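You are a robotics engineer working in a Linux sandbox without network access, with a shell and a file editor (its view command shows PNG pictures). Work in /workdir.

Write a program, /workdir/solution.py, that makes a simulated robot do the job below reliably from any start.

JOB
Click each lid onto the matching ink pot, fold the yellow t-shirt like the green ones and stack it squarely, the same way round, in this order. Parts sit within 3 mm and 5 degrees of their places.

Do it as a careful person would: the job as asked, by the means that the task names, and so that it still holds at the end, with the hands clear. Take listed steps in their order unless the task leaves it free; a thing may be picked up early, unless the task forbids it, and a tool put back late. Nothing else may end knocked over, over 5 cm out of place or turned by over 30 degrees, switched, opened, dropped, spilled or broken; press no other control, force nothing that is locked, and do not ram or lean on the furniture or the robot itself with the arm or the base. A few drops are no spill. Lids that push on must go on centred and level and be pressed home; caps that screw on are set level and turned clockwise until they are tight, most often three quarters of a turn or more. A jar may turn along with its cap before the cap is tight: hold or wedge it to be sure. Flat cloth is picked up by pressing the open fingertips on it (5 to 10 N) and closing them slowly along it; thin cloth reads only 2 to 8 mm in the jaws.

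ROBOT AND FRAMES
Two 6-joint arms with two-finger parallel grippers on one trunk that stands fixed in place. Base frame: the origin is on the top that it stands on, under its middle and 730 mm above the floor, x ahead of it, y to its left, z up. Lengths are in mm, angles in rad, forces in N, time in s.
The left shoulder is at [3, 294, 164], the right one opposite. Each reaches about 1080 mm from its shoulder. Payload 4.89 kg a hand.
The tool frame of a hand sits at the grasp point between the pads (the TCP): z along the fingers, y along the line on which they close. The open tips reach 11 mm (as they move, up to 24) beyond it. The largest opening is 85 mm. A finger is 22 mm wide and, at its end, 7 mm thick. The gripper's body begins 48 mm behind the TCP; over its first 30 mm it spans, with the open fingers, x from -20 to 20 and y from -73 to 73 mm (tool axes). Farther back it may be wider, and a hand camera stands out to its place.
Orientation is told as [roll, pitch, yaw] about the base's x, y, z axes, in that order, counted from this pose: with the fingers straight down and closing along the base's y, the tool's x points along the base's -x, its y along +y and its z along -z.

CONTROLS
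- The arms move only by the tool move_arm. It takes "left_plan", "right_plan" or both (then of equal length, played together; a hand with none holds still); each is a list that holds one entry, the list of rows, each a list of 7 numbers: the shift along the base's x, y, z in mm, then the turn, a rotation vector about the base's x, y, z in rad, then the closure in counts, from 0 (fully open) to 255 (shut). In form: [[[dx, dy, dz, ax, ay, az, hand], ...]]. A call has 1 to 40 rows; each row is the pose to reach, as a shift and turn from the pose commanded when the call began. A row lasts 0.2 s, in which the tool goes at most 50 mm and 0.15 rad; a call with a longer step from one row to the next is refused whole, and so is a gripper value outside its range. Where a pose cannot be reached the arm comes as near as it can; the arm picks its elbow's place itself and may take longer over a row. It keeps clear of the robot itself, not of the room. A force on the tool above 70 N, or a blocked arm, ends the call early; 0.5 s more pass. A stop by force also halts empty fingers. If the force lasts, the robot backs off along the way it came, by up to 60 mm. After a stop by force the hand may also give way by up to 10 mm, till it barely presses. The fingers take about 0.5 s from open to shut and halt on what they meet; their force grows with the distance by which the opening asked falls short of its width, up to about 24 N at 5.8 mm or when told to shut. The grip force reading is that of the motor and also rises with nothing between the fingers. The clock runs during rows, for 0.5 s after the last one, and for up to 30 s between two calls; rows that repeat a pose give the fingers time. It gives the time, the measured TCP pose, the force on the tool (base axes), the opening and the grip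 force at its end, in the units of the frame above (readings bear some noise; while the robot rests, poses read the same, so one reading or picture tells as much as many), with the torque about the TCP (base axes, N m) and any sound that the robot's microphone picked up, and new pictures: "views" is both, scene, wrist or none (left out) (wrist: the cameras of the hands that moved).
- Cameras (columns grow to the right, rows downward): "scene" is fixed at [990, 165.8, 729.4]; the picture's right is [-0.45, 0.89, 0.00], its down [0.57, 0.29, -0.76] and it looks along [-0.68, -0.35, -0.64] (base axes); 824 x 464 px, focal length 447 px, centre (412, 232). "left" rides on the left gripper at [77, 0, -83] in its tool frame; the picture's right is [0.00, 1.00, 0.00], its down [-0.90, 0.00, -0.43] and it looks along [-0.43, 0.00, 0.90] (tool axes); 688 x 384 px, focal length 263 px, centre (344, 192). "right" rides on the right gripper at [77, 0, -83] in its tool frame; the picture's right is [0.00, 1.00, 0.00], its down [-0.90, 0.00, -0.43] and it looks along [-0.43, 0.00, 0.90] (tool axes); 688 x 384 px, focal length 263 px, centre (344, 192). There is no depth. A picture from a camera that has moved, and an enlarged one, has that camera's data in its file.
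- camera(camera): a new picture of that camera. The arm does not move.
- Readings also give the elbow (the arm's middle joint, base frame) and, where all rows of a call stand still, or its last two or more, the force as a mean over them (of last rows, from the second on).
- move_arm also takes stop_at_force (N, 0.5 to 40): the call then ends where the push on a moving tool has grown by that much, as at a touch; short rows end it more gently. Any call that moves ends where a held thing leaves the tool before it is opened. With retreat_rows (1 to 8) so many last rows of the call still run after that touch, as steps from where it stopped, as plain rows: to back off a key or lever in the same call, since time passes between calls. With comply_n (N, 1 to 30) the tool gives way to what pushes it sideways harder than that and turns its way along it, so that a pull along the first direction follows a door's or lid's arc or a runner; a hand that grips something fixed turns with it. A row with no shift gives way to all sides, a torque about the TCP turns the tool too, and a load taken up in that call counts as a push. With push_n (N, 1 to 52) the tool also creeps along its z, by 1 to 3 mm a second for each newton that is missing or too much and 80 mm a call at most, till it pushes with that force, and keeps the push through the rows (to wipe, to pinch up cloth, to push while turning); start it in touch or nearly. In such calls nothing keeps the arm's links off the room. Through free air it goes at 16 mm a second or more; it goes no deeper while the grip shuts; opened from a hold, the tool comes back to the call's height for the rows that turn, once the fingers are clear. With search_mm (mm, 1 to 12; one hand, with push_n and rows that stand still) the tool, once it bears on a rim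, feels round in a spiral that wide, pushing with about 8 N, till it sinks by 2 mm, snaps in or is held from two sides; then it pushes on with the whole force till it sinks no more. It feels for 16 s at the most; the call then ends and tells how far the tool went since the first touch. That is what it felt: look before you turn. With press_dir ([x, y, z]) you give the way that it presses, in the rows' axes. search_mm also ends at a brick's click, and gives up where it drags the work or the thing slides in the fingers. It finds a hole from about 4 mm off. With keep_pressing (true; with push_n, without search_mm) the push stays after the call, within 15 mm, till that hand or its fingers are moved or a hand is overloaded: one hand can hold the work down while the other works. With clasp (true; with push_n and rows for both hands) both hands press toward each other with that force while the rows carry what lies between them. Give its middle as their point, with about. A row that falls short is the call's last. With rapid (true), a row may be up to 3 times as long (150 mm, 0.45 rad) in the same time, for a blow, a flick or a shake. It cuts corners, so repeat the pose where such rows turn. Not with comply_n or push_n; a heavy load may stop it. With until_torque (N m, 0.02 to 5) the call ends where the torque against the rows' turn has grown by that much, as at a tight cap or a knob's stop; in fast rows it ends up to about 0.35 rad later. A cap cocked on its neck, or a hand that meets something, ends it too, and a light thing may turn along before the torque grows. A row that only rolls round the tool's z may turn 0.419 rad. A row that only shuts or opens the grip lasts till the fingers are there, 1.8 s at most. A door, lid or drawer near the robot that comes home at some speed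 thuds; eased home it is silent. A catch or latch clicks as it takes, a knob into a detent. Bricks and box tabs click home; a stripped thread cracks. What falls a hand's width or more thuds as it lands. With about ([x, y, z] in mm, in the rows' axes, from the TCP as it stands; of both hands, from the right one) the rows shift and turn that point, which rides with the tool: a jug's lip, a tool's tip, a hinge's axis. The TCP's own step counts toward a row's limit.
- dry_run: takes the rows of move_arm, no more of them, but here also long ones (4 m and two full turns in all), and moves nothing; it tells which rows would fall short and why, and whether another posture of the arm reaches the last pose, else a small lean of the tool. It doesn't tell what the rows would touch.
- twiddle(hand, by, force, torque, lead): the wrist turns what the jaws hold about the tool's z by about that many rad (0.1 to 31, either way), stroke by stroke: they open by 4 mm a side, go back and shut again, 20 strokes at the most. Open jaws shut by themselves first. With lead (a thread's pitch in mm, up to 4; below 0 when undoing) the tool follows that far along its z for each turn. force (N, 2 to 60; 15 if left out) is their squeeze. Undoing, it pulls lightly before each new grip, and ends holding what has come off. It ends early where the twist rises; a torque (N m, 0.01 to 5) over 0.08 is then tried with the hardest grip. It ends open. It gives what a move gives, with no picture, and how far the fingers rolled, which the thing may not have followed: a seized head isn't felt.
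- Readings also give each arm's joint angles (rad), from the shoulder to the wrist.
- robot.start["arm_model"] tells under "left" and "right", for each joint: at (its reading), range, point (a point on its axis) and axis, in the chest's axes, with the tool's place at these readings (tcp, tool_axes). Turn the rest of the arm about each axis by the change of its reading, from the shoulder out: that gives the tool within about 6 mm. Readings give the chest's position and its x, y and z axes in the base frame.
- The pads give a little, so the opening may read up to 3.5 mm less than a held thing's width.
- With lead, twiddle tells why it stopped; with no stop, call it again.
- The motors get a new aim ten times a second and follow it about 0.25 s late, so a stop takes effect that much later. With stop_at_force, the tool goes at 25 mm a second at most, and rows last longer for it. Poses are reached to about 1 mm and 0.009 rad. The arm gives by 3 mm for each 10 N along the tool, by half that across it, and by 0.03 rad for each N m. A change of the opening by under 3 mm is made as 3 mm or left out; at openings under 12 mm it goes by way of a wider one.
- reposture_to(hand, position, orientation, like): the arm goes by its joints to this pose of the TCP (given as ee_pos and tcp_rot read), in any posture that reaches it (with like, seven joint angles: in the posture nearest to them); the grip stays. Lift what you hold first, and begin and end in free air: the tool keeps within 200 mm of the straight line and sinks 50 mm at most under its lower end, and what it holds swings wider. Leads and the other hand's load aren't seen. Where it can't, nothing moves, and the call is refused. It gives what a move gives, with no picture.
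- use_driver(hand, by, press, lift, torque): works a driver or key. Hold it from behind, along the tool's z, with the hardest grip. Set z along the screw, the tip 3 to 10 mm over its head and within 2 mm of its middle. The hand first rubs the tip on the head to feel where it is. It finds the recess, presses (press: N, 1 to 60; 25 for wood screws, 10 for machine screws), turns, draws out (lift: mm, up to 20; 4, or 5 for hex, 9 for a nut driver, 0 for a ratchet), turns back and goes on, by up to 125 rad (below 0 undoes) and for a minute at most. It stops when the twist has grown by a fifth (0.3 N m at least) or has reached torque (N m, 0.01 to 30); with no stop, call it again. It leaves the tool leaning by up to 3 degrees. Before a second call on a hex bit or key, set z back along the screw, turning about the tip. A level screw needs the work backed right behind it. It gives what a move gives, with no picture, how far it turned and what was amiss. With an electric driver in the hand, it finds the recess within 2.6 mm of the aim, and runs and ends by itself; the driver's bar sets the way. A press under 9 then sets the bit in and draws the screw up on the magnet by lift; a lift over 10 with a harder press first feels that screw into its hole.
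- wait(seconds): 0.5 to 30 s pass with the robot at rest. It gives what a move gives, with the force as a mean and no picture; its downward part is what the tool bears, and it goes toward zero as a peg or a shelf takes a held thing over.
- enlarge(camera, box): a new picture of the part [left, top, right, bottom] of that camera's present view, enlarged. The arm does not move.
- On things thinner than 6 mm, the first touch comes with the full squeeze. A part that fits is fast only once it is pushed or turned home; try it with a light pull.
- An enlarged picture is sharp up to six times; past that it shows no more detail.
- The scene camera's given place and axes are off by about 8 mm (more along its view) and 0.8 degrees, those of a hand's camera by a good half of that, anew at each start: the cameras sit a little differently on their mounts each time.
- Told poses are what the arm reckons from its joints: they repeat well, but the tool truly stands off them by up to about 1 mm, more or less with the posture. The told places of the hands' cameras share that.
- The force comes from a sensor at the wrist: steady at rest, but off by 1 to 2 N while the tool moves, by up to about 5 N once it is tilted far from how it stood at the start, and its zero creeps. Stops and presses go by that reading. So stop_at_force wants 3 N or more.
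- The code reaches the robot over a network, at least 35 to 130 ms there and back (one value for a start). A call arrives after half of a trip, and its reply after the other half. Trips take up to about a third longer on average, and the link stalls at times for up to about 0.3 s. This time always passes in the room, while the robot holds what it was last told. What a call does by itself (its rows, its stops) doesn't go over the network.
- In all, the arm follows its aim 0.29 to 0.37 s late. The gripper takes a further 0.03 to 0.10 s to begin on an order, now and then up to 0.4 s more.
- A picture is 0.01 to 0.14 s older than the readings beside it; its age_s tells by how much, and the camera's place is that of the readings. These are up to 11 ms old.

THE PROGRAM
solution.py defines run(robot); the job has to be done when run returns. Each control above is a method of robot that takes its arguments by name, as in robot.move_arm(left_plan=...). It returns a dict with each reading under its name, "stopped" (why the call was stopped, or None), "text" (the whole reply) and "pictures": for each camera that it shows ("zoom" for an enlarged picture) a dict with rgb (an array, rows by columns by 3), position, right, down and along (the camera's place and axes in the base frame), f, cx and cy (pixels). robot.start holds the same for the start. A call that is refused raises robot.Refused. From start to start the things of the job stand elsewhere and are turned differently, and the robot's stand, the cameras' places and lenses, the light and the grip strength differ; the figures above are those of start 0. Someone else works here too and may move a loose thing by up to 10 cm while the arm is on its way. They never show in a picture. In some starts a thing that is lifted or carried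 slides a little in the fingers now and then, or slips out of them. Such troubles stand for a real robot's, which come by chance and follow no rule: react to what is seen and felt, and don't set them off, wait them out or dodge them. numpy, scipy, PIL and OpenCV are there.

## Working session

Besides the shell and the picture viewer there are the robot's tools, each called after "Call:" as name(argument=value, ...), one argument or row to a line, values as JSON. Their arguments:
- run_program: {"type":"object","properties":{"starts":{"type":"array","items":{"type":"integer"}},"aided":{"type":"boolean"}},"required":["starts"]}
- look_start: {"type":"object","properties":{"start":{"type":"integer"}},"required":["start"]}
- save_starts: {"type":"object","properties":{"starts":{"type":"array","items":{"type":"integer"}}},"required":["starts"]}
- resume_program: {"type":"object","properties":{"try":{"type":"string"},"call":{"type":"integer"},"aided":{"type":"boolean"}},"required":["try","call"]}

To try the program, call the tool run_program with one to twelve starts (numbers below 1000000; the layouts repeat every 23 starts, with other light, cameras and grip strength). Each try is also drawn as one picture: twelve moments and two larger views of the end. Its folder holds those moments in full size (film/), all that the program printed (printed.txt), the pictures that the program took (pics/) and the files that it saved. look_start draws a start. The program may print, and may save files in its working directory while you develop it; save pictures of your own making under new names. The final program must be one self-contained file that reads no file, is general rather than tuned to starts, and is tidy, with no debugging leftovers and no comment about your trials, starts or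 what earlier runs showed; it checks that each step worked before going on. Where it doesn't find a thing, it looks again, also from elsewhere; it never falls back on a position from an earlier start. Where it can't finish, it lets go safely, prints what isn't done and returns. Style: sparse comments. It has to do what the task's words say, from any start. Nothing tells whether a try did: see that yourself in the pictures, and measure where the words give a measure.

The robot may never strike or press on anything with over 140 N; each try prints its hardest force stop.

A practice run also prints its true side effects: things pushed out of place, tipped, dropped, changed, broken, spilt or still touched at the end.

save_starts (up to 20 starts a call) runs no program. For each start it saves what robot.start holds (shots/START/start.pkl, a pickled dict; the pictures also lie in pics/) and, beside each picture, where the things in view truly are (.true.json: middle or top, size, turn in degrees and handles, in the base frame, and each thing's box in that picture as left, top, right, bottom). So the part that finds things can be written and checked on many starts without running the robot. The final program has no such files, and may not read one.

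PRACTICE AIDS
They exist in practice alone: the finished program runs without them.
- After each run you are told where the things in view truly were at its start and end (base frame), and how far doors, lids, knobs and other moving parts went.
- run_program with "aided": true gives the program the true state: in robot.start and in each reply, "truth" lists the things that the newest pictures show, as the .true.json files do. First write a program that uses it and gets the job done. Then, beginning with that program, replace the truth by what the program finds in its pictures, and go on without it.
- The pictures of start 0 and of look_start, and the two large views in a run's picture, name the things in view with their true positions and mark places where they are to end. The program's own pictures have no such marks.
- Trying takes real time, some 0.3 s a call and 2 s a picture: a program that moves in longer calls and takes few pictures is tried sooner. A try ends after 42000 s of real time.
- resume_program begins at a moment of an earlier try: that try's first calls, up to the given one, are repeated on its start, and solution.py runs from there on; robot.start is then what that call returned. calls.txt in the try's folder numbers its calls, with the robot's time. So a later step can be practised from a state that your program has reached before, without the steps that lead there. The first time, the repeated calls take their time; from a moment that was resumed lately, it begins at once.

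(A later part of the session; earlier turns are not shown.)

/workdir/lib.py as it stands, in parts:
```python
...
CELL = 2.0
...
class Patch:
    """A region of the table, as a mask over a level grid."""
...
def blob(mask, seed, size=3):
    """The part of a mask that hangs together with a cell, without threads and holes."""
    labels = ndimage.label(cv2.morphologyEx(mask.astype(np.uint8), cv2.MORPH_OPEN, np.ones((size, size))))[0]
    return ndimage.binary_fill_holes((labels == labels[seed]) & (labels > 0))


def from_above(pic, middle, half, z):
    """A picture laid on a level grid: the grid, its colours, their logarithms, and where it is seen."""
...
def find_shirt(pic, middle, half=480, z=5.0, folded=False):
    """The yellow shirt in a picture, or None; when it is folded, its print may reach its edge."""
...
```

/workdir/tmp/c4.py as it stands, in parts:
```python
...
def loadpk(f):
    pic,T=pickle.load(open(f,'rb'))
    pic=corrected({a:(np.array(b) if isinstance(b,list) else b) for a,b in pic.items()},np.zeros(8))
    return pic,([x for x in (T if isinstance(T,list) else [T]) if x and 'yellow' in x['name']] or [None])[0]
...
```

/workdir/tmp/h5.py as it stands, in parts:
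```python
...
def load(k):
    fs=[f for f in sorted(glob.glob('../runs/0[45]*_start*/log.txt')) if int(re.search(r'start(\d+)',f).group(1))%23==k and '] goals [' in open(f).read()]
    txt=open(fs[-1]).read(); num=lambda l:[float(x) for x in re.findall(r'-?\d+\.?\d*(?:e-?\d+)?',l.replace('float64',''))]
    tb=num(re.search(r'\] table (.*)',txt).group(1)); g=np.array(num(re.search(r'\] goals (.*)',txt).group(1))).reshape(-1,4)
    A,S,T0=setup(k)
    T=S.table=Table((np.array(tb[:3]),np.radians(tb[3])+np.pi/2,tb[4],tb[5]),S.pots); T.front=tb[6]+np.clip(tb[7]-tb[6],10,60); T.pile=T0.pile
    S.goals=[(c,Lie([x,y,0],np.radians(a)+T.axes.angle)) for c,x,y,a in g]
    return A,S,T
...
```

```bash
cd /workdir; cat src/g_job.py src/h_run.py
```

```text
# ---------------------------------------------------------------- the shirt

FLAT = both_sides([*SHAPE, (0, HEM[1])])
HUNG = both_sides([(0, 0), (250, 0), (250, 45), (180, 75), (180, 400), (0, 400)])
OUT_OF_REACH = 60.0
SPREADING_TRIES, FOLDING_TRIES = 30, 3


def cheapest(choices, enough=1.5, **options):
    """The best of some (extra cost, function that plans a pinch), which are tried in their order."""
    best, least = None, np.inf
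    for extra, plan, *purpose in sorted(choices, key=lambda choice: choice[0]):
        if least < extra + enough or np.isinf(extra):
            break
        choice = plan(**options)
        if choice.cost + extra < least:
            best, least = choice, choice.cost + extra
            best.purpose = purpose and purpose[0]
    return best, least


class Shirt:
    def __init__(self, arms, pots):
        self.arms, self.pots = arms, pots
        self.table = self.spot = self.held = self.fetched = self.home = self.stacked = None
        self.goals, self.tries = [], iter(range(SPREADING_TRIES))

    def plan(self, ways, shift=0.0, **options):
        return partial(pinch, self.arms, self.table.things(shift), *ways, **options)

    def ready(self, choices):
        """Brings the hands over the cloth for the best of some pinches that they can do; gives that pinch or None."""
        for _ in range(4):
            grip, _ = cheapest(choices, styles=90)
            say('ready', _)  # dev
            if grip is None or grip.approach():
                return grip
        return None

    # looking

    def picture(self, spot, distance, radius, hands=HANDS):
        hand = self.arms.view(at(spot, 0), distance, hands, radius=radius) or "scene"
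        pic = self.arms.picture(hand)
        return {**pic, "robot": robot_pixels(self.arms, hand, pic)}

    def look(self, distance=570, radius=230, z=5.0, folded=False):
        """The shirt's outline, seen whole if that can be done."""
        best = None
        for attempt in range(4):
            hands = HANDS if attempt % 2 else HANDS[::-1]
            pic = self.picture(self.spot, distance + 40 * attempt, radius + 25 * attempt, hands)
            shirt = find_shirt(pic, self.spot, z=z, folded=folded)
            devlook(self, pic, shirt)  # dev
            if shirt is None:
                seen = find_shirt(self.arms.picture("scene"), self.table.axes.neck, 650, 15.0)
                self.spot = self.table.axes.spot(350 * (attempt - 1), -150) if seen is None else seen.middle
                continue
            self.spot = shirt.middle
            best = shirt if best is None or shirt.cut < best.cut else best
            if best.cut < 25:
                break
        if best is None:
            raise Unfinished("the yellow shirt was not found")
        return best

    def look_pile(self, *spots):
        """Finds the pile near some spots, or near where it is reckoned to be."""
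        best, most = None, 0.55
        for spot in spots or self.table.pile.lie.neck + 150 * np.vstack([0 * Z, RING[::20]]):
            for distance in (470, 500, 540):
                pic = self.picture(spot, distance, 150, HANDS[::-1])
                fit, lie = find_pile(pic, spot)
                devpile(self, fit, lie, pic)  # dev
                fit, spot = min(fit, 1.05 - min(norm(lie.neck - spot), 90) / 200), lie.neck
                if fit > most:
                    best, most = lie, fit
                if not 0.3 < fit < 0.7:
                    break
            if most >= 0.7:
                break
        if best is None:
            raise Unfinished("the pile of green shirts was not found")
        self.table.pile = Pile(best)
        return best.neck

    def survey(self):
        scene = self.arms.picture("scene")
        mat = find_mat(scene)
        spots = [at(spot, 0) for spot in ((450, -250), (450, 200), (250, -600))]
        spot = mat.middle if mat else spots.pop(0)
        for _ in range(4):
            pic = self.picture(spot, 560, 270)
            mat = find_mat(pic, spot)
            if mat and norm(mat.middle - spot) < 70:
                break
            spot = mat.middle if mat else spots.pop(0) if spots else spot
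        else:
            raise Unfinished("the table could not be made out")
        self.table = table = Table(rectangle(mat.outline), self.pots)
        _, inner, outer = find_edges(pic, table.axes, table.width / 2)
        table.front = inner + np.clip(outer - inner, 10, 60)
        say('table', table.axes.neck, np.degrees(table.axes.angle), table.length, table.width, inner, outer)  # dev
        self.home = self.look_pile(*(table.axes.spot(*spot) for spot in ((-350, 90), (-350, -200), (0, 0), (350, 0))))
        seen = find_shirt(scene, table.axes.neck, 650, 30.0)
        self.spot = seen.middle if seen else table.axes.neck
        self.choose_goals()

    def choose_goals(self):
        """Ranks the places at which the shirt could be folded."""
        table = self.table
        turns = np.radians([0, 7, 14, 21, -7])
        places = [(cost + 8 * abs(skew), goal) for skew in turns
                  for cost, goal in table.places(FLAT, both_sides([(200, 125), (135, 420)]), [np.pi - skew])[:2]]
        self.goals = sorted(((cost + self.fold_cost(goal), goal) for cost, goal in places), key=lambda goal: goal[0])
        say('goals', [(round(c, 1), g.neck[:2], round(np.degrees(g.angle - table.axes.angle))) for c, g in self.goals])  # dev

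    def fold_cost(self, lie):
        hems = [{s: (s * (HALF + more / 2), HEM[1] + more) for s in (1, -1)} for more in (0, 14)]
        cost, at_worst = (cheapest(self.half_choices(lie, corners))[1] for corners in hems)
        cost = 0.7 * cost + 0.3 * min(at_worst, cost + 20)
        for s in (-1, 1):
            if np.isfinite(cost):
                cuff, hem = lie.spot(s * CUFF[0], CUFF[1]), lie.spot(s * HEM[0], HEM[1])
                cost += cheapest(self.side_choices(lie, s, cuff, hem, 14.0), 3)[1]
        return min(cost, OUT_OF_REACH)

    # spreading

    def fetch(self, shirt, tip, outward):
        """Draws one tip of a heap out toward the middle of the table."""
        radial, spot = heading(tip - shirt.middle), self.table.hold(tip, outward, 12)
        tip, floor = spot + 12 * outward, spot[2]
        goal = self.table.within_reach(at(tip, 0), outward, shirt.middle)
        goal = goal + 20 * unit(self.table.axes.spot(100, 40) - goal)
        choices = []
        for skew in (0, 0.3, -0.3, 0.7, -0.7):
            first = radial - 1.13 + skew
            pick = tip - 12 * level(radial + 0.1) - 4 * level(first)
            near = pick + 0.15 * (goal - pick)
            via = (near + goal) / 2
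            for base in BASES.values():
                via = via + max(0.0, 260 - norm((via - base)[:2])) * unit(at(via - base, 0))
            for share in (0.6, 0.2):
                last = first + share * wrap(heading(goal - shirt.middle) - radial)
                way = [stop(pick, floor, first), stop(near, floor + 64, first),
                       stop(via, floor + 80, (first + last) / 2), stop(goal, 12, last)]
                choices.append((8 * abs(skew) + 5 * (0.6 - share), self.plan([way], opening=30, sweep=0)))
        grip = self.ready(choices)
        if grip is None:
            raise Unfinished("the shirt is out of reach")
        if grip.take():
            grip.move(25)
            self.fetched = at(grip.tips(grip.hands[0]), 0) + 20 * unit(goal - shirt.middle)
            self.spot = (goal + shirt.middle) / 2
        grip.release(34)

    def hang_and_lay(self, grip, most):
        """Lifts, draws the edge between the hands taut, and lays the cloth; true if both hands kept hold of it."""
        self.fetched = None
        if not (grip.take() and grip.move(40, 3) and (width := grip.stretch(most)) and grip.holding()):
            if grip.trail and grip.holders():
                self.fetched = at(grip.ways[grip.holders()[0]][0], 0)
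            say('note', 'LOST')  # dev
            grip.undo()
            return False
        say('span', width, most)  # dev
        devpeek(self, 'hang', (grip.tips("left") + grip.tips("right")) / 2 - 200 * Z)  # dev
        grip.widen(width - (2 if width > most - 2 else 8))
        grip.move(18, 6, finish=True)
        laid = grip.move(20, finish=True)
        self.held = [at(grip.tips(h), 0) for h in HANDS]
        self.spot = at(np.mean([way[[4, -1], :2] for way in grip.ways.values()], (0, 1)), 0)
        grip.release()
        return laid

    def by_cuffs(self, picks, span):
        """Lays the shirt on its front, its neck where it is to be, and draws out the rest by the hem."""
        facing, choices = heading(picks[0] - picks[1]) - np.pi / 2, []
        for cost, goal in (goal for goal in self.goals if abs(wrap(goal[1].angle + np.pi - facing)) < 2.3):
            end = goal.spot(-22, max(-40.0, goal.local(self.table.brink(goal, -50))[1]))
            for a, b in product((0, 0.6, -0.6), (0, 0.7, -0.7)):
                ways = lay_ways(picks, facing, end, goal.angle + np.pi, True, 325, span, (a, b), short=70.0)
                plan = self.plan(ways, opening=34, sweep=0, inward=0.3, strict=5.0)
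                choices.append((cost + 3 * abs(a) + 3 * abs(b), plan, goal))
        grip = self.ready(choices)
        if grip and self.hang_and_lay(grip, span) and norm(self.held[0] - self.held[1]) > span - 35:
            goal = grip.purpose
            shirt = self.look(500, 200)
            edge = shirt.outline * [1, 1, 0]
            across, down = goal.local(edge)
            across = across - goal.local(shirt.middle)[0]
            hem = {s: edge[np.argmax(s * across + 1.5 * down - 999 * (s * across > HEM[0] + 30))] for s in (1, -1)}
            below = goal.local(np.array([hem[1], hem[-1]]))[1] - down.min()
            say('note', 'T%.0f,%.0f,%.0f' % ((hem[1] - hem[-1]) @ goal.left, *below))  # dev
            if 215 < (hem[1] - hem[-1]) @ goal.left < 380 and below.min() > 120:
                self.draw_back(goal, goal, hem, min(260.0, HEM[1] + 90 - below.mean()), 100)
        return bool(grip)

    def lay_choices(self, picks, span, most, neck=None, **options):
        """Ways to lay the shirt out by any two points, if it can be done toward where it is to be folded.

        neck is, if known, where its neck would point if it were laid on its front with no turn of the hands."""
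        facing = heading(picks[0] - picks[1]) + np.pi / 2
        aside = self.table.places(HUNG, both_sides([(span / 2, 20), (span / 2, 380)]), np.arange(-4, 5) * 0.65)
        ends = [(cost, goal.spot(0, HEM[1] - 24), goal.angle) for cost, goal in self.goals[:5]]
        ends += [(cost + self.goals[0][0] + 12, lie.neck, lie.angle + np.pi) for cost, lie in aside]
        choices, best = [], self.goals[0][1]
        for (cost, end, angle), over, short in product(ends, (True, False), (0, 55, 110)):
            swing = wrap(angle + np.pi * (not over) - facing)
            off = wrap(angle - best.angle, np.pi) / 5 if neck is None else wrap(neck + swing - best.angle - np.pi)
            if abs(swing) < 2.2:
                ways = lay_ways(picks, facing, end, angle, over, 415, span, short=short)
                choices.append((cost + 2 * abs(swing) + 25 * abs(off) + short / 8,
                                self.plan(ways, inward=0.3, **options), most))
        return choices

    def lay(self, choices):
        grip = self.ready(choices)
        if grip:
            say('note', 'E')  # dev
            self.hang_and_lay(grip, grip.purpose)
        return bool(grip)

    def by_tips(self, shirt):
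        """Takes a crumpled shirt by two of its tips, or first draws one of them out."""
        table, axes = self.table, self.table.axes
        for tips in (shirt.tips(), [(p, unit(p - shirt.middle), 0.1) for p in shirt.outline[::20]]):
            tips = [tip for tip in tips if table.hold(*tip[:2], 24) is not None]
            if tips:
                break
        fetched, held, self.fetched, self.held = self.fetched, self.held, None, None
        if fetched is not None:
            first = min(tips, key=lambda tip: norm(tip[0] - fetched))
            second = max((tip for tip in tips if norm(tip[0] - first[0]) > 220),
                         key=lambda tip: unit(tip[0] - first[0]) @ axes.down, default=None)
            second and devpair(self, (first, second))  # dev
            if second and self.by_cuffs([table.hold(*first[:2], 16), table.hold(*second[:2], 24)], CUFF_SPAN):
                return
        if fetched is not None or held:
            for pair in likely_pairs(shirt, tips, held)[:4]:
                devpair(self, pair)  # dev
                picks = [table.hold(*tip[:2], 20) for tip in pair]
                span = np.clip(norm(pair[0][0] - pair[1][0]), 300, 430)
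                if self.lay(self.lay_choices(picks, span, 450, opening=46, sweep=0)):
                    return
        self.fetch(shirt, *max(tips, key=lambda tip: tip[0] @ (axes.down + 0.15 * axes.left) + 200 * tip[2])[:2])

    def drag(self, choices):
        grip = self.ready([(extra, self.plan(ways, inward=0.2, strict=1.0)) for extra, ways in choices])
        if grip:
            if grip.take() and grip.move(16):
                self.spot = self.spot + 0.6 * at(np.mean([way[-1] - way[0] for way in grip.ways.values()], 0), 0)
            grip.release()
        return bool(grip)

    def draw_back(self, lie, goal, hem, wanted, least):
        """Draws the shirt toward the robot by its hem, which unrolls what is turned under; true if there was room."""
        picks = np.array([hem[s] - 24 * s * lie.left - 24 * lie.down for s in (1, -1)])
        ends = {d: steered(picks, lie, goal, d) + np.outer([2, -2], goal.left)
                for d in np.arange(wanted, min(wanted, least) - 1, -20)}
        say('draw', wanted)  # dev
        return self.drag([((wanted - d) / 8, drag_ways(picks, end, -lie.down))
                          for d, end in ends.items() if self.table.clearance(end + 24 * lie.down).min() > -15])

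    def draw_on(self, lie, goal, shirt, distance, lift=16.0, apart=210.0):
        """Draws the shirt away from the robot by its shoulders, which opens a pleat; true if the hands could do it."""
        across, down = lie.local(shirt.points * [1, 1, 0])
        picks = np.array([lie.spot(u, extent(down, across, u)[0] + 24) for u in (apart / 2, -apart / 2)])
        distance = min(distance, self.table.ahead(shirt))
        say('forward', distance)  # dev
        ends = [(extra, steered(picks, lie, goal, -share * distance)) for extra, share in ((0, 1), (6, 0.7))]
        return distance > 15 and self.drag([(extra, drag_ways(picks, end, lie.down, lift)) for extra, end in ends])

    def smooth_sleeves(self, body):
        grip = self.ready([(0, self.plan(sleeve_ways(body.lie, body.cuff)))])
        if grip:
            if grip.take() and grip.move(40, 1):
                grip.move(8, ramp=1, stop_at_force=3.5)
            grip.release()
        return bool(grip)

    def flatten(self, body, drags):
< truncated lines 286-355 >
... [(2 * abs(a), [side_way(cuff + 32 * inward + 10 * lie.down, inward, 2 * out[0] - 66, z, a)])
                   for a in (0, 0.6, -0.6, 1.2, -1.2) if out[0] > 55]
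        ends = [(up / 25 + 2 * abs(a),
                 [side_way(hem + 26 * inward - (16 + up) * lie.down, inward, 2 * out[1] - less, 11.0, a)])
                for up, less in ((0, 42), (50, 54), (100, 54)) for a in (0, 0.6, -0.6) if out[1] > 40]
        for cost, upper in sleeves or [(0, [])]:
            choices += [(cost + more, self.plan(upper + lower)) for more, lower in ends or [(0, [])] if upper + lower]
        return choices

    def half_choices(self, lie, corners):
        return [(slide / 30 + 3 * (scoop == 0),
                 self.plan(half_ways(lie, corners, slide, scoop), opening=46, inward=0.3, strict=1.5))
                for slide in (0, 50) for scoop in (-0.12, 0)]

    def tuck_choices(self, shirt, lie):
        """Ways to draw in the place at which the strip bulges most."""
        lie, length, width = box_of(shirt, lie)
        across, down = lie.local(shirt.outline * [1, 1, 0])
        k = np.abs(across).argmax()
        bulge, inward = abs(across[k]) - np.clip(width / 2, HALF - 6, HALF + 3), -np.sign(across[k]) * lie.left
        pick = lie.spot(across[k], np.clip(down[k], 45, length - 20)) + 22 * inward
        say('bulge', bulge, across[k], down[k], width)  # dev
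        return [(2 * abs(a), self.plan([side_way(pick, inward, 2 * bulge + 4, 18.0, a)]))
                for a in (0, 0.6, -0.6) if bulge > 12]

    def fold_in(self, choices):
        grip = self.ready(choices)
        if grip is None:
            return False
        if grip.take():
            for hand, way in grip.ways.items():
                # where only the upper ply is caught, the lower one lags behind
                if self.arms.width(hand) < 2.9 and norm(way[-1, :2] - way[0, :2]) < 130:
                    way[:, :2] += np.outer(np.linspace(0, 14, len(way)), unit(way[-1, :2] - way[0, :2]))
            grip.move(22, finish=True)
        grip.release(floor=6)
        return True

    def fold_sides(self, body):
        """Folds both sides in, as far as the hands reach them; gives the outline that this leaves."""
        lie, shirt = body.lie, body.shirt
        for s, z in ((-1, 12.0), (1, 18.0)):
            for _ in range(3):
                cuff, hem = marks_of(shirt, lie)
                choices = self.side_choices(lie, s, cuff[s], hem[s], z)
                if not choices:
                    break
                if not self.fold_in(choices):
                    return shirt
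                shirt = self.look()
            # the other side makes up half of what this crease lies off its line
            across, down = lie.local(shirt.points * [1, 1, 0])
            crease = np.median([extent(s * across, down, row)[1] for row in range(60, 400, 40)])
            lie = Lie(lie.spot(s * np.clip(crease - HALF, -20, 20) / 2, 0.0), lie.angle)
        for _ in range(3):
            if not self.fold_in(self.tuck_choices(shirt, lie)):
                break
            shirt = self.look()
        return shirt

    def fold_half(self, shirt, lie):
        """Folds the hem up to the shoulders; false if the strip has lost its shape."""
        inset = 0.0
        for _ in range(5):
            lie, length, width = box_of(shirt, lie)
            lie = Lie(lie.spot(0, 8.0), lie.angle)
            corners = {s: (across - s * inset, down) for s, (across, down) in corners_of(shirt, lie).items()}
            say('strip', length, width, corners)  # dev
            if length < 380 or abs(width - 2 * HALF) > 35:
                return False
            grip = self.ready(self.half_choices(lie, corners))
            if grip is None:
                if not self.draw_on(lie, lie, shirt, 40, apart=width - 36):
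                    return False
            elif grip.take(9, 12) and grip.move(28, len(grip.ways["left"]) - 5):
                apart = min(width - 28, corners[1][0] - corners[-1][0] - 2)
                grip.widen(min(apart, grip.stretch(apart)))
                devpeek(self, 'halfway', (grip.tips('left') + grip.tips('right')) / 2 - 70 * Z, 150)  # dev
                if grip.move(28):
                    grip.release(30, 13)
                    self.spot = lie.spot(0, FOLD / 2)
                    return True
            if grip:
                grip.undo()
                inset = (inset + 11) % 27
            shirt = self.look()
        return False

    # stacking

    def push_choices(self, face, toward, distance):
        """Ways to push level against a point with the sides of the fingertips, the best first."""
        choices = []
        for flip, pitch in ((0, 0.12), (0, 0.3), (0, 0.55), (np.pi, 0.12), (np.pi, 0.3), (np.pi, 0.55), (np.pi, 0.8)):
            r = lean(tool(heading(toward) + flip), toward, pitch)
            p = face + 11 * (np.cos(pitch) + np.sin(pitch)) * (Z - toward)
            steps = ((-30, 110), (-22, 0), (distance / 2, 0), (distance, 0), (distance - 25, 110))
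            way = np.array([p + u * toward + z * Z for u, z in steps])
            for hand in HANDS:
                cost, parking = self.arms.rate(hand, way[None], r)
                choices.append((cost[0] + 6 * abs(pitch - 0.3) + flip / 3, hand, parking[0], way, r))
        return sorted((choice for choice in choices if np.isfinite(choice[0])), key=lambda choice: choice[0])

    def push(self, face, toward, distance, opening=85.0):
        """Pushes against a point; gives how far beyond it the fingertips went."""
        arms = self.arms
        for _, hand, parking, way, r in self.push_choices(face, toward, distance):
            way = way - (tip_reach(opening) - 11) * r[:, 2]
            if (arms.enter(hand, way[0], r, parking, counts(opening))
                    and arms.possible({hand: [(p, r, 0.0) for p in way[1:]]})):
                down = arms.go(hand, (way[1],), step=5, stop_at_force=5) or arms.pos(hand)[2] < way[1, 2] + 8
                if down and arms.go(hand, (way[1] + 30 * toward,), step=8):
                    arms.go(hand, (way[3],), step=min(16, distance / 3))
                gone = max(0.0, distance + (arms.pos(hand) - way[3]) @ toward)
                say('shove', hand, gone > distance - 8, distance * toward, arms.force(hand), odd(arms.last))  # dev
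                back = arms.pos(hand) - 24 * down * toward
                arms.go(hand, (back,), (at(back, way[0, 2]),), step=25)
                return gone
        return 0.0

    def shove(self, shift):
        """Slides the pile along one of its axes; true if it went all the way."""
        pile, toward, distance = self.table.pile, unit(shift), norm(shift)
        gone = self.push(pile.lie.neck + pile.face(toward), toward, distance) if distance >= 10 else 0.0
        pile.lie = Lie(pile.lie.neck + gone * toward, pile.lie.angle)
        return gone > distance - 10

    def trim(self, shirt, lie):
        """Pats in what sticks out at a side of the stacked shirt; false if nothing does."""
        out, face, toward = bulge_of(shirt, lie)
        allowed = 7 if np.ptp(lie.local(shirt.outline)[0]) > Pile.width + 21 else 13
        say('note', 'out%.0f' % out)  # dev
        return out > allowed and self.push(at(face, Pile.top - 4), toward, out + 4, opening=24.0) > 0

    def stack_plan(self, lie, corners, shift=0.0):
        pile, length = self.table.pile, (corners[1][1] + corners[-1][1]) / 2
        goal = Lie(pile.lie.spot(4.5, 5 - length / 2) + shift, pile.lie.angle)
        return self.plan(stack_ways(lie, corners, goal, pile.top), shift, opening=BITE + 14, inward=0.2, stiff=12.0)

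    def bundle(self, lie):
        """The folded shirt: its outline, its axes from the neck, and the corners of its fold."""
        floor = Pile.top * bool(self.stacked)
        shirt = self.look(415 + floor, 150, 15 + floor, True)
        _, length, width = box_of(shirt, lie)  # dev
        lie = box_of(shirt, lie)[0]
        lie = Lie(lie.spot(0, 8.0), lie.angle)
        say('bundle', length, width, corners_of(shirt, lie))  # dev
        return shirt, lie, corners_of(shirt, lie)

    def moves_of_pile(self, shirt, lie, corners):
        """The two pushes, toward the robot and then sideways, that bring the pile within reach of both hands."""
        pile = self.table.pile
        side = pile.lie.left * np.sign((shirt.middle - pile.lie.neck) @ pile.lie.left)
        others = np.vstack([shirt.outline, BASES["right"] + 110 * RING])
        best, least = None, np.inf
        shifts = product((0, *range(60, 461, 20)), range(0, 271, 30))
        for extra, back, over in sorted((u / 130 + v / 70 + (v > 0), v, u) for u, v in shifts):
            first, second = -back * pile.lie.down, over * side
            end = pile.lie.neck + first + second
            if extra + 1.5 > least or min(pile.distance(others - first - u * second).min() for u in (0, 0.5, 1)) < 12:
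                continue
            cost = extra + self.stack_plan(lie, corners, first + second + 14 * (pile.lie.down - side))().cost
            for start, shift in zip((pile.lie.neck, end - second, end, end - second), (first, second, -second, -first)):
                if cost < least and norm(shift) > 0:
                    pushes = self.push_choices(start + pile.face(unit(shift)), unit(shift), norm(shift))
                    cost += pushes[0][0] / 2 if pushes else np.inf
            if cost < least:
                best, least = (first, second), cost
        say('moves', least, best)  # dev
        if best is None:
            raise Unfinished("both hands cannot reach the pile")
        return best

    def return_pile(self):
        for _ in range(5):
            pile = self.table.pile
            shift = self.home - pile.lie.neck
            if norm(shift) < 20:
                return
            for axis in (pile.lie.left, pile.lie.down):
                self.shove((shift @ axis) * axis)
            self.find_stack()
        if norm(self.home - self.table.pile.lie.neck) > 40:
            raise Unfinished("the pile is not back in its place")

    def find_stack(self):
        """Finds the pile again, by the yellow shirt if that lies on it."""
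        pile = self.table.pile
        if self.stacked:
            self.spot = pile.lie.neck
            shirt, lie, _ = self.bundle(pile.lie)
            pile.lie = Lie(shirt.middle - self.stacked[0], lie.angle - self.stacked[1])
        else:
            self.look_pile()

    def misfit(self, shirt, lie):
        """How far the stacked shirt lies off the pile, and how far it is from neat, both as shares of what will do."""
        pile = self.table.pile
        size = np.array([pile.width + 3, pile.length + 4])
        lie, length, width = box_of(shirt, lie)
        collar = collar_of(shirt, lie)
        outline = np.array(pile.lie.local(shirt.outline))
        edges = np.array([outline.max(1), -outline.min(1)]) - size / 2
        out = np.abs(lie.local(shirt.outline)[0]).max() - width / 2
        place = max(np.abs(edges).max() / 25, abs(wrap(lie.angle - pile.lie.angle)) / 0.19)
        aside = 2 if collar is None else abs(lie.local(collar)[0]) / 32
        shape = max(*np.abs(size - [width, length]) / 25, out / 15, aside)
        say('misfit', edges.ravel(), round(np.degrees(wrap(lie.angle - pile.lie.angle))), round(width), round(length), round(out), collar is not None and round(lie.local(collar)[0]))  # dev
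        return place, shape

    def stack(self, lie):
        """Turns the folded shirt over onto the pile, and lays it again if it is askew; true if it lies there neatly."""
        shirt, lie, corners = self.bundle(lie)
        drift = self.look_pile() - self.home
        self.home = self.home + max(0.0, norm(drift) - 25) * unit(drift)
        place = shape = np.inf
        for attempt in range(4):
            size = np.array(corners[1]) + corners[-1] * np.array([-1, 1])
            if abs(size[0] - 2 * HALF) > 45 or abs(size[1] / 2 - FOLD) > 50:
                break
            if not self.stacked:
                all(map(self.shove, self.moves_of_pile(shirt, lie, corners)))
                self.look_pile()
            pile = self.table.pile
            grip = self.ready([(0, self.stack_plan(lie, corners))])
            if grip is None:
                continue
            if grip.take(9, 12) and min(map(self.arms.width, HANDS)) > 3 and grip.move(22, 3):
                devpeek(self, 'carry', (grip.tips('left') + grip.tips('right')) / 2 - 90 * Z, 170)  # dev
                grip.move(16, finish=True)
                grip.release(30, pile.top)
                self.spot, lie, self.stacked = pile.lie.neck, pile.lie, (0.0, 0.0)
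            else:
                grip.undo()
            shirt, lie, corners = self.bundle(lie)
            if self.stacked:
                for _ in range(2):
                    if not self.trim(shirt, lie):
                        break
                    shirt, lie, corners = self.bundle(lie)
                devtruth(self, 'laid')  # dev
                self.stacked = shirt.middle - pile.lie.neck, lie.angle - pile.lie.angle
                place, shape = self.misfit(shirt, lie)
                say('note', 'M%.2f/%.2f' % (place, shape))  # dev
                if place < 0.85 + 0.1 * attempt or shape > 1.1:
                    break
        return max(place, shape) < 1.1

    def put_away(self):
        self.survey()
        for _ in range(FOLDING_TRIES):
            body, self.stacked = self.spread(), None
            if self.fold_half(self.fold_sides(body), body.lie):
                try:
                    if self.stack(body.lie):
                        return
                finally:
                    self.return_pile()
        raise Unfinished("the shirt does not lie neatly folded on the pile")


# ---------------------------------------------------------------- the job

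def stand_clear(arms):
    """Sets down what a hand still holds, and takes both hands up."""
    for hand in HANDS:
        if arms.grip[hand] > 250 and arms.width(hand) > 1:
            arms.go(hand, (at(arms.pos(hand), 30),), step=5, stop_at_force=4)
            arms.go(hand, (None, None, counts(50)))
    for hand in HANDS:
        if arms.pos(hand)[2] < 170:
            arms.go(hand, (at(arms.pos(hand), 190),), step=30)


def run(robot):
    arms, undone = Arms(robot), []
    arms.robot = Spy(robot)  # dev

    def attempt(what, step, *args):
        try:
            step(*args)
        except Exception as trouble:
            devtrouble()  # dev
            undone.append(f"{what} ({trouble})")
            stand_clear(arms)

    pots = Pots(arms)
    attempt("the lids", pots.survey)
    for colour in pots.order:
        if not LIDS: break  # dev
        attempt(f"the {colour} lid", pots.close, colour)
    shirt = Shirt(arms, list(pots.pots.values()))
    attempt("the shirt", shirt.put_away)
    stand_clear(arms)
    devend(shirt)  # dev
    print("Not done: " + "; ".join(undone) if undone else "Done.")
```

```bash
cd /workdir/tmp; cat > v1.py <<'E'
from c4 import *
import sys
ims=[]
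for f in sys.argv[1:]:
    pic,t=loadpk(f)
    grid, rgb, (r, g, b), seen = from_above(pic, t['centre'], 200, 57)
    glare = np.minimum(0.56 + (rgb @ [0, 1, -0.78] - 116) / 70, 0.9)
    yellow = np.where(rgb[..., 0] > 246, glare, g - b - 1.2 * np.abs(r - g - 0.15)) * seen
    P=find_shirt(pic,t['centre'],half=200,z=57,folded=True)
    a=cv2.resize(np.ascontiguousarray(rgb[...,::-1]),None,fx=2,fy=2)
    y=cv2.resize(cv2.applyColorMap((np.clip(yellow,0,1)*255).astype(np.uint8),cv2.COLORMAP_JET),None,fx=2,fy=2)
    m=cv2.resize(np.dstack([P.mask.astype(np.uint8)*255]*3),None,fx=2,fy=2)
    ims.append(np.hstack([a,y,m]))
    print(f,pic['position'],pic['rgb'].shape)
    for i in range(60,141,20): print([ (tuple(int(v) for v in rgb[i,j]),round(float(yellow[i,j]),2)) for j in range(60,141,20)])
cv2.imwrite('a.png',np.vstack(ims))
E
python v1.py ../runs/056_start253/v_2[678]home.pkl
```

```text
../runs/056_start253/v_26home.pkl [ 462.38 -613.86  457.82] (384, 688, 3)
[((216, 197, 88), 0.67), ((217, 193, 85), 0.71), ((222, 197, 94), 0.66), ((219, 199, 89), 0.69), ((120, 144, 103), -0.05)]
[((227, 212, 113), 0.5), ((229, 228, 126), 0.4), ((229, 218, 117), 0.48), ((232, 234, 131), 0.36), ((226, 219, 112), 0.49)]
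[((229, 228, 127), 0.38), ((230, 226, 121), 0.44), ((190, 180, 100), 0.42), ((231, 227, 124), 0.42), ((227, 222, 118), 0.45)]
[((233, 234, 132), 0.37), ((229, 214, 111), 0.54), ((198, 184, 97), 0.5), ((227, 223, 119), 0.44), ((225, 230, 133), 0.32)]
[((228, 224, 121), 0.43), ((164, 162, 91), 0.4), ((111, 133, 90), 0.01), ((228, 214, 111), 0.51), ((223, 213, 108), 0.49)]
../runs/056_start253/v_27home.pkl [ 456.5  -610.88  457.02] (384, 688, 3)
[((234, 222, 112), 0.52), ((233, 215, 104), 0.6), ((233, 209, 101), 0.64), ((234, 215, 102), 0.63), ((83, 113, 86), -0.21)]
[((234, 222, 116), 0.49), ((236, 233, 127), 0.4), ((243, 238, 129), 0.45), ((237, 242, 134), 0.36), ((229, 205, 92), 0.7)]
[((237, 239, 134), 0.37), ((237, 232, 125), 0.44), ((199, 190, 106), 0.42), ((239, 235, 127), 0.42), ((240, 223, 119), 0.5)]
[((241, 241, 134), 0.38), ((234, 221, 113), 0.53), ((208, 193, 103), 0.5), ((238, 235, 130), 0.42), ((241, 244, 141), 0.34)]
[((235, 230, 123), 0.44), ((169, 169, 96), 0.38), ((110, 134, 90), -0.01), ((236, 226, 117), 0.5), ((238, 228, 118), 0.48)]
../runs/056_start253/v_28home.pkl [ 458.4  -610.39  457.52] (384, 688, 3)
[((220, 210, 106), 0.51), ((223, 204, 102), 0.59), ((217, 194, 93), 0.65), ((219, 201, 95), 0.63), ((80, 109, 87), -0.23)]
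[((223, 211, 111), 0.49), ((217, 216, 117), 0.41), ((222, 219, 115), 0.46), ((225, 229, 127), 0.36), ((215, 191, 89), 0.69)]
[((221, 223, 125), 0.37), ((225, 219, 117), 0.45), ((189, 179, 100), 0.41), ((223, 220, 120), 0.42), ((217, 201, 104), 0.53)]
[((224, 224, 123), 0.4), ((222, 210, 108), 0.53), ((193, 179, 93), 0.51), ((225, 221, 121), 0.42), ((227, 228, 132), 0.34)]
[((222, 216, 116), 0.44), ((153, 153, 86), 0.39), ((107, 130, 88), -0.01), ((223, 216, 112), 0.49), ((218, 210, 109), 0.48)]
```

View /workdir/tmp/a.png

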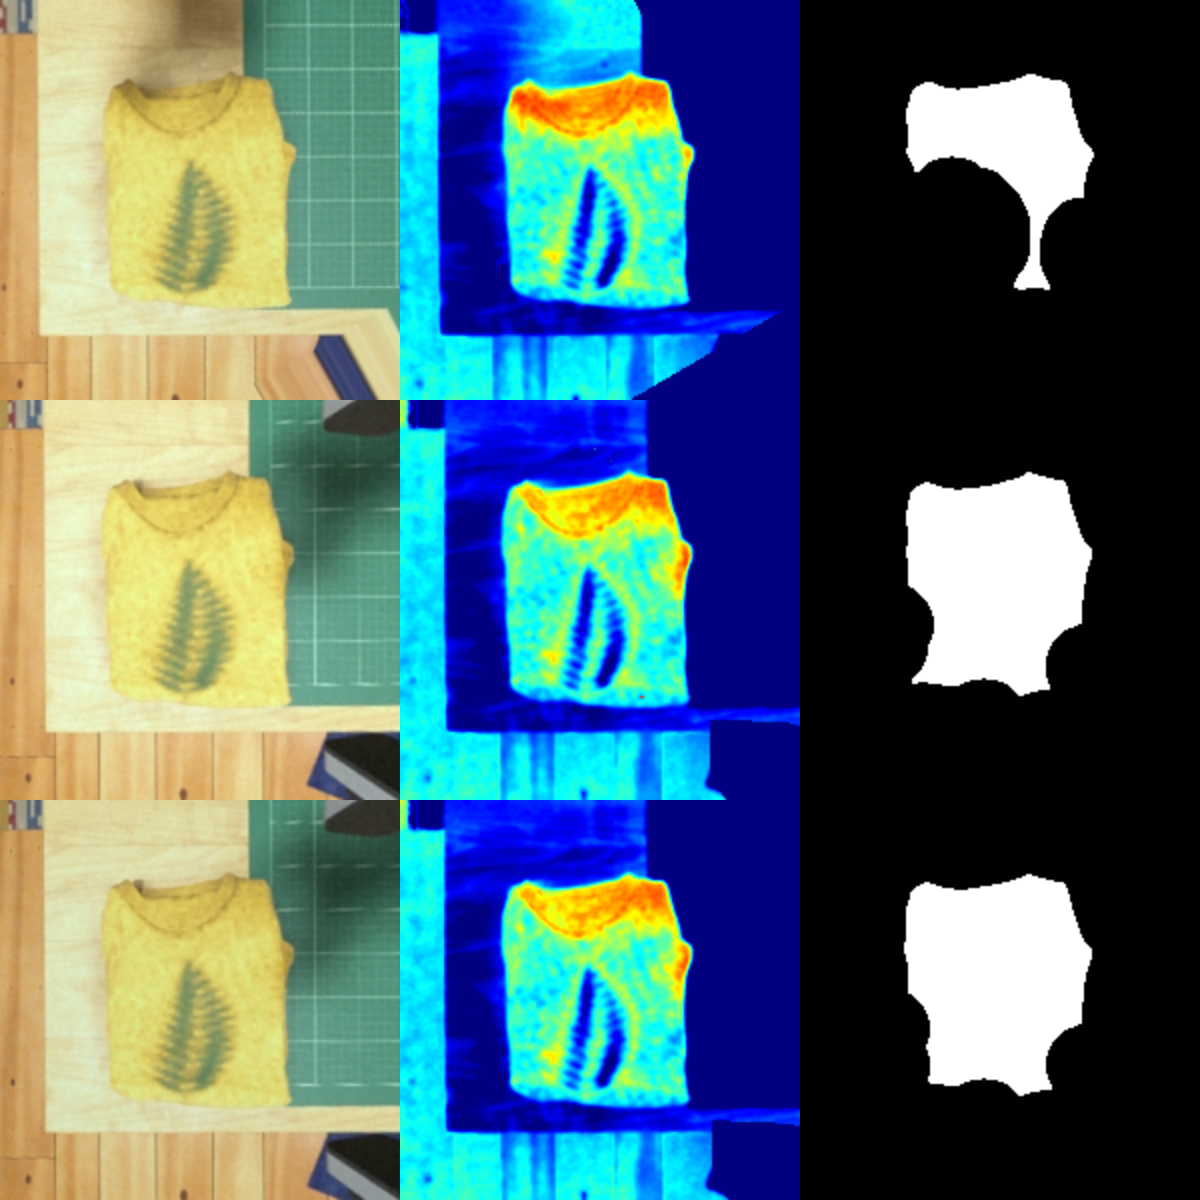

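```bash
cd /workdir/tmp; ls ../runs/*_start*/v_*.pkl | wc -l; ls ../runs | sed 's/_start.*//' | sort | uniq -c | tail -30; cat c1.py | head -20; sed -n 280,362p ../src/g_job.py
```

```text
1919
      1 027
      1 028
     12 029
      8 030
      8 031
     12 032
     12 033
      1 034
      1 035
      1 036
     12 037
     12 038
      1 039
      1 040
      1 041
      1 042
      1 043
     12 044
     12 045
      1 046
      1 047
      1 048
      4 049
      2 050
      8 051
     12 052
     12 053
     12 054
     12 055
     12 056
import sys; sys.path.insert(0,'/workdir')
from lib import *
import pickle,json,glob
np.set_printoptions(precision=2,suppress=True,linewidth=200)
def shot(s):
    st=pickle.load(open('/workdir/shots/%d/start.pkl'%s,'rb')); T={}
    for f in glob.glob('/workdir/shots/%d/pics/*.true.json'%s):
        for t in json.load(open(f))['things']:
            if t['name'] not in T or t['centre'][2]>T[t['name']]['centre'][2]: T[t['name']]=t
    return {k:corrected({a:(np.array(b) if isinstance(b,list) else b) for a,b in p.items()},np.zeros(8)) for k,p in st['pictures'].items()},T
if __name__=='__main__':
  for s in range(26):
    P,T=shot(s); c=np.array(T['yellow t-shirt']['centre']); line=''
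    for cam in ('right','scene'):
        pic=P[cam]; g=plan_grid(c,(35,35),3,70); px=project(pic,g)
        if not inside(pic,px).all(): line+=' '*76; continue
        h,sa,v=hsv(sample(pic['rgb'],px))
        ring=project(pic,at(c,0)+170*RING); ok=inside(pic,ring)
        H,S,V=hsv(sample(pic['rgb'],ring[None])); w=ok&(H[0]<50)&(H[0]>15)&(V[0]>.3)
        line+=' %s h%s s%s | wood h%s s%s'%(cam[0],np.percentile(h,[5,50,95]).round(0),np.percentile(sa,[5,50]),np.percentile(H[0][w],[50,90]).round(0) if w.any() else '',np.percentile(S[0][w],[50,90]) if w.any() else '')
            if grip.take() and grip.move(40, 1):
                grip.move(8, ramp=1, stop_at_force=3.5)
            grip.release()
        return bool(grip)

    def flatten(self, body, drags):
        """One more pull at a shirt that lies on its front; false if none is needed or none can be made."""
        shirt, lie, ahead = body.shirt, body.lie, self.table.ahead(body.shirt)
        cost, goal = min(self.goals, key=lambda goal: goal[0] + 40 * abs(wrap(goal[1].angle - lie.angle)))
        behind = lie.local(shirt.outline)[1].min() + 8 - lie.local(goal.neck)[1]
        draw_on, draw_back = partial(self.draw_on, lie, goal, shirt), partial(self.draw_back, lie, goal, body.hem)
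        if body.flat(drags):
            excess = self.fold_cost(lie) - cost
            say('note', 'X%.0f' % excess)  # dev
            if excess < (2 if abs(behind) > 18 else 12):
                return False
            if behind < -18:
                return draw_back(-behind, 20)
            return behind > 18 and draw_on(behind) or excess > 12 and draw_back(120, 20)
        lift = np.clip(0.6 * body.short, 16, 110)
        if body.rough < 9 or body.short > 130:
            wanted = body.short + 30
            drawn = ahead > 0.7 * wanted and draw_on(max(wanted, behind), lift)
            return drawn or draw_back(max(wanted + 10 - ahead, 40), 30)
        wanted = 2 * (max(body.short, 0) + body.rough) + 15
        return draw_back(wanted, 0.6 * wanted if ahead > 50 else 30) or draw_on(wanted, lift)

    def lay_anew(self, body, hem_first):
        """Lays the shirt again by its cuffs or by its hem; one that has to be turned far gets part of the way."""
        shirt, lie, face_down = body.shirt, body.lie, not body.shows_print
        neck, choices = lie.angle + np.pi * face_down, []
        if body.has_hem:
            hem = [body.hem[s] - 18 * s * lie.left - 28 * lie.down for s in (1, -1)]
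            choices = self.lay_choices(hem, 284, 350, neck if body.short < 135 or body.has_cuffs else None, opening=44)
            if hem_first and self.lay(choices):
                return True
        sides = (-1, 1) if face_down else (1, -1)
        cuffs = [self.table.hold(body.cuff[s], shirt.outward(body.cuff[s]), 22) for s in sides]
        if body.has_cuffs and all(cuff is not None for cuff in cuffs):
            if self.by_cuffs(cuffs, CUFF_SPAN + 15):
                return True
            choices += self.lay_choices(cuffs, CUFF_SPAN, CUFF_SPAN, neck, opening=36, sweep=0)
        return self.lay(choices)

    def spread(self):
        """Lays the shirt out flat on its front, with its neck away from the robot."""
        smoothed, hem_first, shorts, view = False, False, [], (420, 130, 12.0)
        for _ in self.tries:
            shirt, view = self.look(*(view if self.fetched is None else (450, 170, 8.0))), ()
            body = Body(shirt)
            lie = body.lie
            say('body', round(body.fit, 2), np.round([body.short, body.rough]), body.print, np.round(body.wings), shirt.area, lie.neck[:2], round(np.degrees(wrap(lie.angle - self.table.axes.angle - np.pi))))  # dev
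            body.has_cuffs and not body.has_hem and say('note', 'Y' + 'P' * int(body.shows_print))  # dev
            if body.has_hem and not body.shows_print and body.short < 200 and lie.down @ self.table.axes.down < -0.8:
                self.fetched = None
                stuck = len(shorts) > 5 or len(shorts) > 1 and body.short > max(shorts[-2] - 12, 40)
                if not stuck and self.flatten(body, len(shorts)):
                    shorts.append(body.short)
                    continue
                if body.flat() and self.fold_cost(lie) < max(OUT_OF_REACH, self.goals[0][0] + 1):
                    if sum(body.wings) > 425 and min(body.wings) > 205 or smoothed or not self.smooth_sleeves(body):
                        return body
                    smoothed = True
                    continue
            smoothed, hem_first, shorts = False, bool(shorts) and not hem_first, []
            if not self.lay_anew(body, hem_first):
                self.by_tips(shirt)
        raise Unfinished("the shirt could not be spread out")

    # folding

    def side_choices(self, lie, s, cuff, hem, z):
        """Ways to fold in a side by its sleeve and its lower end, or by the one of these that still lies out."""
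        inward, choices = -s * lie.left, []
        out = [s * lie.local(p)[0] - HALF for p in (cuff, hem)]
        sleeves = [(2 * abs(a), [side_way(cuff + 32 * inward + 10 * lie.down, inward, 2 * out[0] - 66, z, a)])
                   for a in (0, 0.6, -0.6, 1.2, -1.2) if out[0] > 55]
        ends = [(up / 25 + 2 * abs(a),
                 [side_way(hem + 26 * inward - (16 + up) * lie.down, inward, 2 * out[1] - less, 11.0, a)])
                for up, less in ((0, 42), (50, 54), (100, 54)) for a in (0, 0.6, -0.6) if out[1] > 40]
        for cost, upper in sleeves or [(0, [])]:
            choices += [(cost + more, self.plan(upper + lower)) for more, lower in ends or [(0, [])] if upper + lower]
        return choices
```

```bash
cd /workdir/tmp; cat > v2.py <<'E'
from c4 import *
import sys,re
def new_find(pic, middle, half=480, z=5.0, folded=False):
    grid, rgb, (r, g, b), seen = from_above(pic, middle, half, z)
    glare = np.minimum(0.56 + (rgb @ [0, 1, -0.78] - 116) / 70, 0.9)
    plain = np.maximum(g - b - 1.2 * np.abs(r - g - 0.15), glare - 4 * np.maximum(np.abs(r - g) - 0.05, 0))
    yellow = np.where(rgb[..., 0] > 246, glare, plain) * seen
    broad = cv2.GaussianBlur(np.clip(yellow, 0.25, 1), None, 9)
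    seed = np.unravel_index(broad.argmax(), broad.shape)
    if broad[seed] < 0.5:
        return None
    level_=np.median(yellow[broad > 0.85 * broad[seed]])
    mask = yellow > 0.66 * level_
    mask = blob(cv2.morphologyEx(mask.astype(np.uint8), cv2.MORPH_CLOSE, np.ones((3, 3))), seed)
    if folded:
        disc = cv2.getStructuringElement(cv2.MORPH_ELLIPSE, (41, 41))
        mask = blob(cv2.morphologyEx(mask.astype(np.uint8), cv2.MORPH_CLOSE, disc), seed)
    P= Patch(mask, grid, rgb, seen) if mask.sum() * CELL ** 2 > 12000 else None
    if P:
        P.level=level_; P.yellow=yellow
        sens=[]
        for f in (0.56,0.76):
            m = blob(cv2.morphologyEx((yellow > f * level_).astype(np.uint8), cv2.MORPH_CLOSE, np.ones((3, 3))), seed)
            if folded: m = blob(cv2.morphologyEx(m.astype(np.uint8), cv2.MORPH_CLOSE, disc), seed)
            d=np.abs(P.depths[m^mask]); sens.append(d.max() if d.size else 0)
        P.sens=sens
    return P
if __name__=='__main__':
  out=[]
  for f in sorted(glob.glob('../runs/0[2-5]*_start*/v_*.pkl'))[int(sys.argv[1])::2]:
    try: pic,t=loadpk(f)
    except Exception as e: continue
    if not t: continue
    kind=re.sub(r'.*v_\d*','',f)[:-4]
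    if kind in('hang','halfway','carry') or 'pile' in kind: continue
    z=57 if t['centre'][2]>40 and kind in ('home','end','stack','laid') else 5
    fo=kind in ('home','end','stack','laid')
    A=find_shirt(pic,t['centre'],z=z,folded=fo); B=new_find(pic,t['centre'],z=z,folded=fo)
    if A is None or B is None: out.append((f,kind,A is None,B is None,None)); continue
    d=np.abs(A.depths[A.mask^B.mask])
    out.append((f,kind,d.max() if d.size else 0,B.area-A.area,B.sens,B.level,z,fo))
  pickle.dump(out,open('v2_%s.pkl'%sys.argv[1],'wb'))
E
time (python v2.py 0 & python v2.py 1; wait)
python - <<'E'
import pickle,collections,numpy as np
o=pickle.load(open('/workdir/tmp/v2_0.pkl','rb'))+pickle.load(open('/workdir/tmp/v2_1.pkl','rb'))
print(len(o),collections.Counter(x[1] for x in o))
print([x for x in o if x[4] is None and x[2]!=x[3]], sum(x[4] is None for x in o))
o=[x for x in o if x[4] is not None]
for x in sorted(o,key=lambda x:-x[2])[:14]: print(x[0][8:],round(x[2]),x[3],np.round(x[4]),round(x[5],2))
print('low');
for x in sorted(o,key=lambda x:-x[4][0])[:16]: print(x[0][8:],round(x[2]),x[3],np.round(x[4]),round(x[5],2))
print('high');
for x in sorted(o,key=lambda x:-x[4][1])[:16]: print(x[0][8:],round(x[2]),x[3],np.round(x[4]),round(x[5],2))
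E
```

```text
1904 Counter({'spread': 1037, 'side': 234, 'T': 195, 'end': 178, 'half': 107, 'home': 67, '': 36, 'drag': 16, 'heap': 16, 'edge': 6, 'sleeves': 4, 'back': 4, 'fwd': 2, 'side1': 1, 'side0': 1})
[] 28
056_start253/v_26home.pkl 104 19836.0 [2. 3.] 0.76
054_start219/v_17home.pkl 48 5828.0 [ 6. 95.] 0.77
056_start253/v_27home.pkl 40 6416.0 [2. 4.] 0.84
056_start253/v_28home.pkl 38 6420.0 [2. 2.] 0.72
023_start17/v_02spread.pkl 37 4888.0 [ 4. 38.] 0.75
045_start164/v_14spread.pkl 28 1644.0 [13. 56.] 0.74
056_start253/v_03spread.pkl 27 2784.0 [ 6. 14.] 0.76
045_start164/v_15spread.pkl 25 2184.0 [10. 14.] 0.77
020_start17/v_0.pkl 23 2276.0 [ 6. 37.] 0.73
045_start164/v_02spread.pkl 22 1776.0 [ 6. 42.] 0.74
020_start17/v_1.pkl 21 7024.0 [4. 4.] 0.75
054_start219/v_02spread.pkl 20 1300.0 [ 7. 25.] 0.73
056_start253/v_15spread.pkl 20 2816.0 [100.   4.] 0.77
045_start164/v_05T.pkl 20 2620.0 [12. 30.] 0.78
low
029_start19/v_04spread.pkl 0 0.0 [647.  58.] 0.52
054_start219/v_06spread.pkl 2 388.0 [385.   4.] 0.69
033_start25/v_05spread.pkl 2 36.0 [275.  18.] 0.9
054_start217/v_05T.pkl 2 32.0 [196.  18.] 0.9
033_start25/v_14end.pkl 0 0.0 [193.  23.] 0.64
033_start25/v_12end.pkl 0 0.0 [182.  29.] 0.64
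033_start15/v_12end.pkl 0 0.0 [147.   4.] 0.76
033_start1/v_14end.pkl 0 0.0 [146.  34.] 0.69
033_start15/v_13end.pkl 0 0.0 [144.   3.] 0.75
055_start234/v_08spread.pkl 3 836.0 [139.  46.] 0.9
037_start92/v_03spread.pkl 2 68.0 [121.  18.] 0.9
032_start15/v_04T.pkl 0 0.0 [116.  13.] 0.78
037_start92/v_05T.pkl 2 72.0 [114.   4.] 0.9
056_start274/v_07spread.pkl 6 632.0 [105.   3.] 0.73
056_start253/v_15spread.pkl 20 2816.0 [100.   4.] 0.77
033_start15/v_04T.pkl 0 0.0 [83.  6.] 0.81
high
032_start25/v_10spread.pkl 2 8.0 [  6. 155.] 0.85
032_start25/v_11spread.pkl 2 20.0 [  6. 155.] 0.84
054_start217/v_27spread.pkl 2 88.0 [  6. 150.] 0.83
054_start217/v_28spread.pkl 10 5380.0 [  4. 146.] 0.76
055_start231/v_09spread.pkl 0 0.0 [  4. 133.] 0.75
055_start233/v_09spread.pkl 0 0.0 [  2. 123.] 0.78
054_start219/v_17home.pkl 48 5828.0 [ 6. 95.] 0.77
033_start25/v_15end.pkl 0 0.0 [26. 93.] 0.64
045_start177/v_08spread.pkl 0 0.0 [ 6. 75.] 0.8
052_start194/v_10spread.pkl 4 208.0 [ 4. 69.] 0.78
023_start0/v_14end.pkl 2 4.0 [11. 66.] 0.85
032_start25/v_07spread.pkl 2 16.0 [10. 66.] 0.89
038_start124/v_09side.pkl 2 16.0 [ 4. 63.] 0.9
023_start0/v_16end.pkl 0 0.0 [10. 60.] 0.89
051_start189/v_12spread.pkl 2 52.0 [ 6. 58.] 0.9
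029_start19/v_04spread.pkl 0 0.0 [647.  58.] 0.52
real	2m10.982s
user	4m9.506s
sys	0m6.289s
```

```bash
cd /workdir/tmp; cat > v3.py <<'E'
from v2 import *
ims=[]
for f in sys.argv[1:]:
    f='../runs/'+f+'.pkl'
    pic,t=loadpk(f)
    kind=re.sub(r'.*v_\d*','',f)[:-4]
    z=57 if t['centre'][2]>40 and kind in ('home','end','stack','laid') else 5
    fo=kind in ('home','end','stack','laid')
    A=find_shirt(pic,t['centre'],half=380,z=z,folded=fo); B=new_find(pic,t['centre'],half=380,z=z,folded=fo)
    im=np.ascontiguousarray(B.rgb[...,::-1]).astype(np.uint8)
    for P,c in ((A,(0,0,255)),(B,(255,0,0))):
        cv2.drawContours(im,cv2.findContours(P.mask.astype(np.uint8),cv2.RETR_EXTERNAL,cv2.CHAIN_APPROX_NONE)[0],-1,c,1)
    cv2.putText(im,f[8:-4],(3,14),0,.45,(0,0,0),1)
    y=cv2.applyColorMap((np.clip(B.yellow,0,1)*255).astype(np.uint8),cv2.COLORMAP_JET)
    ims.append(np.hstack([im,y]))
while len(ims)%2: ims.append(0*ims[0])
cv2.imwrite('a.png',np.vstack([np.hstack(ims[i:i+2]) for i in range(0,len(ims),2)]))
E
python v3.py 054_start219/v_17home 023_start17/v_02spread 045_start164/v_14spread 056_start253/v_15spread 029_start19/v_04spread 054_start219/v_06spread 033_start25/v_14end 054_start217/v_28spread
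```

```text
(no output)
```

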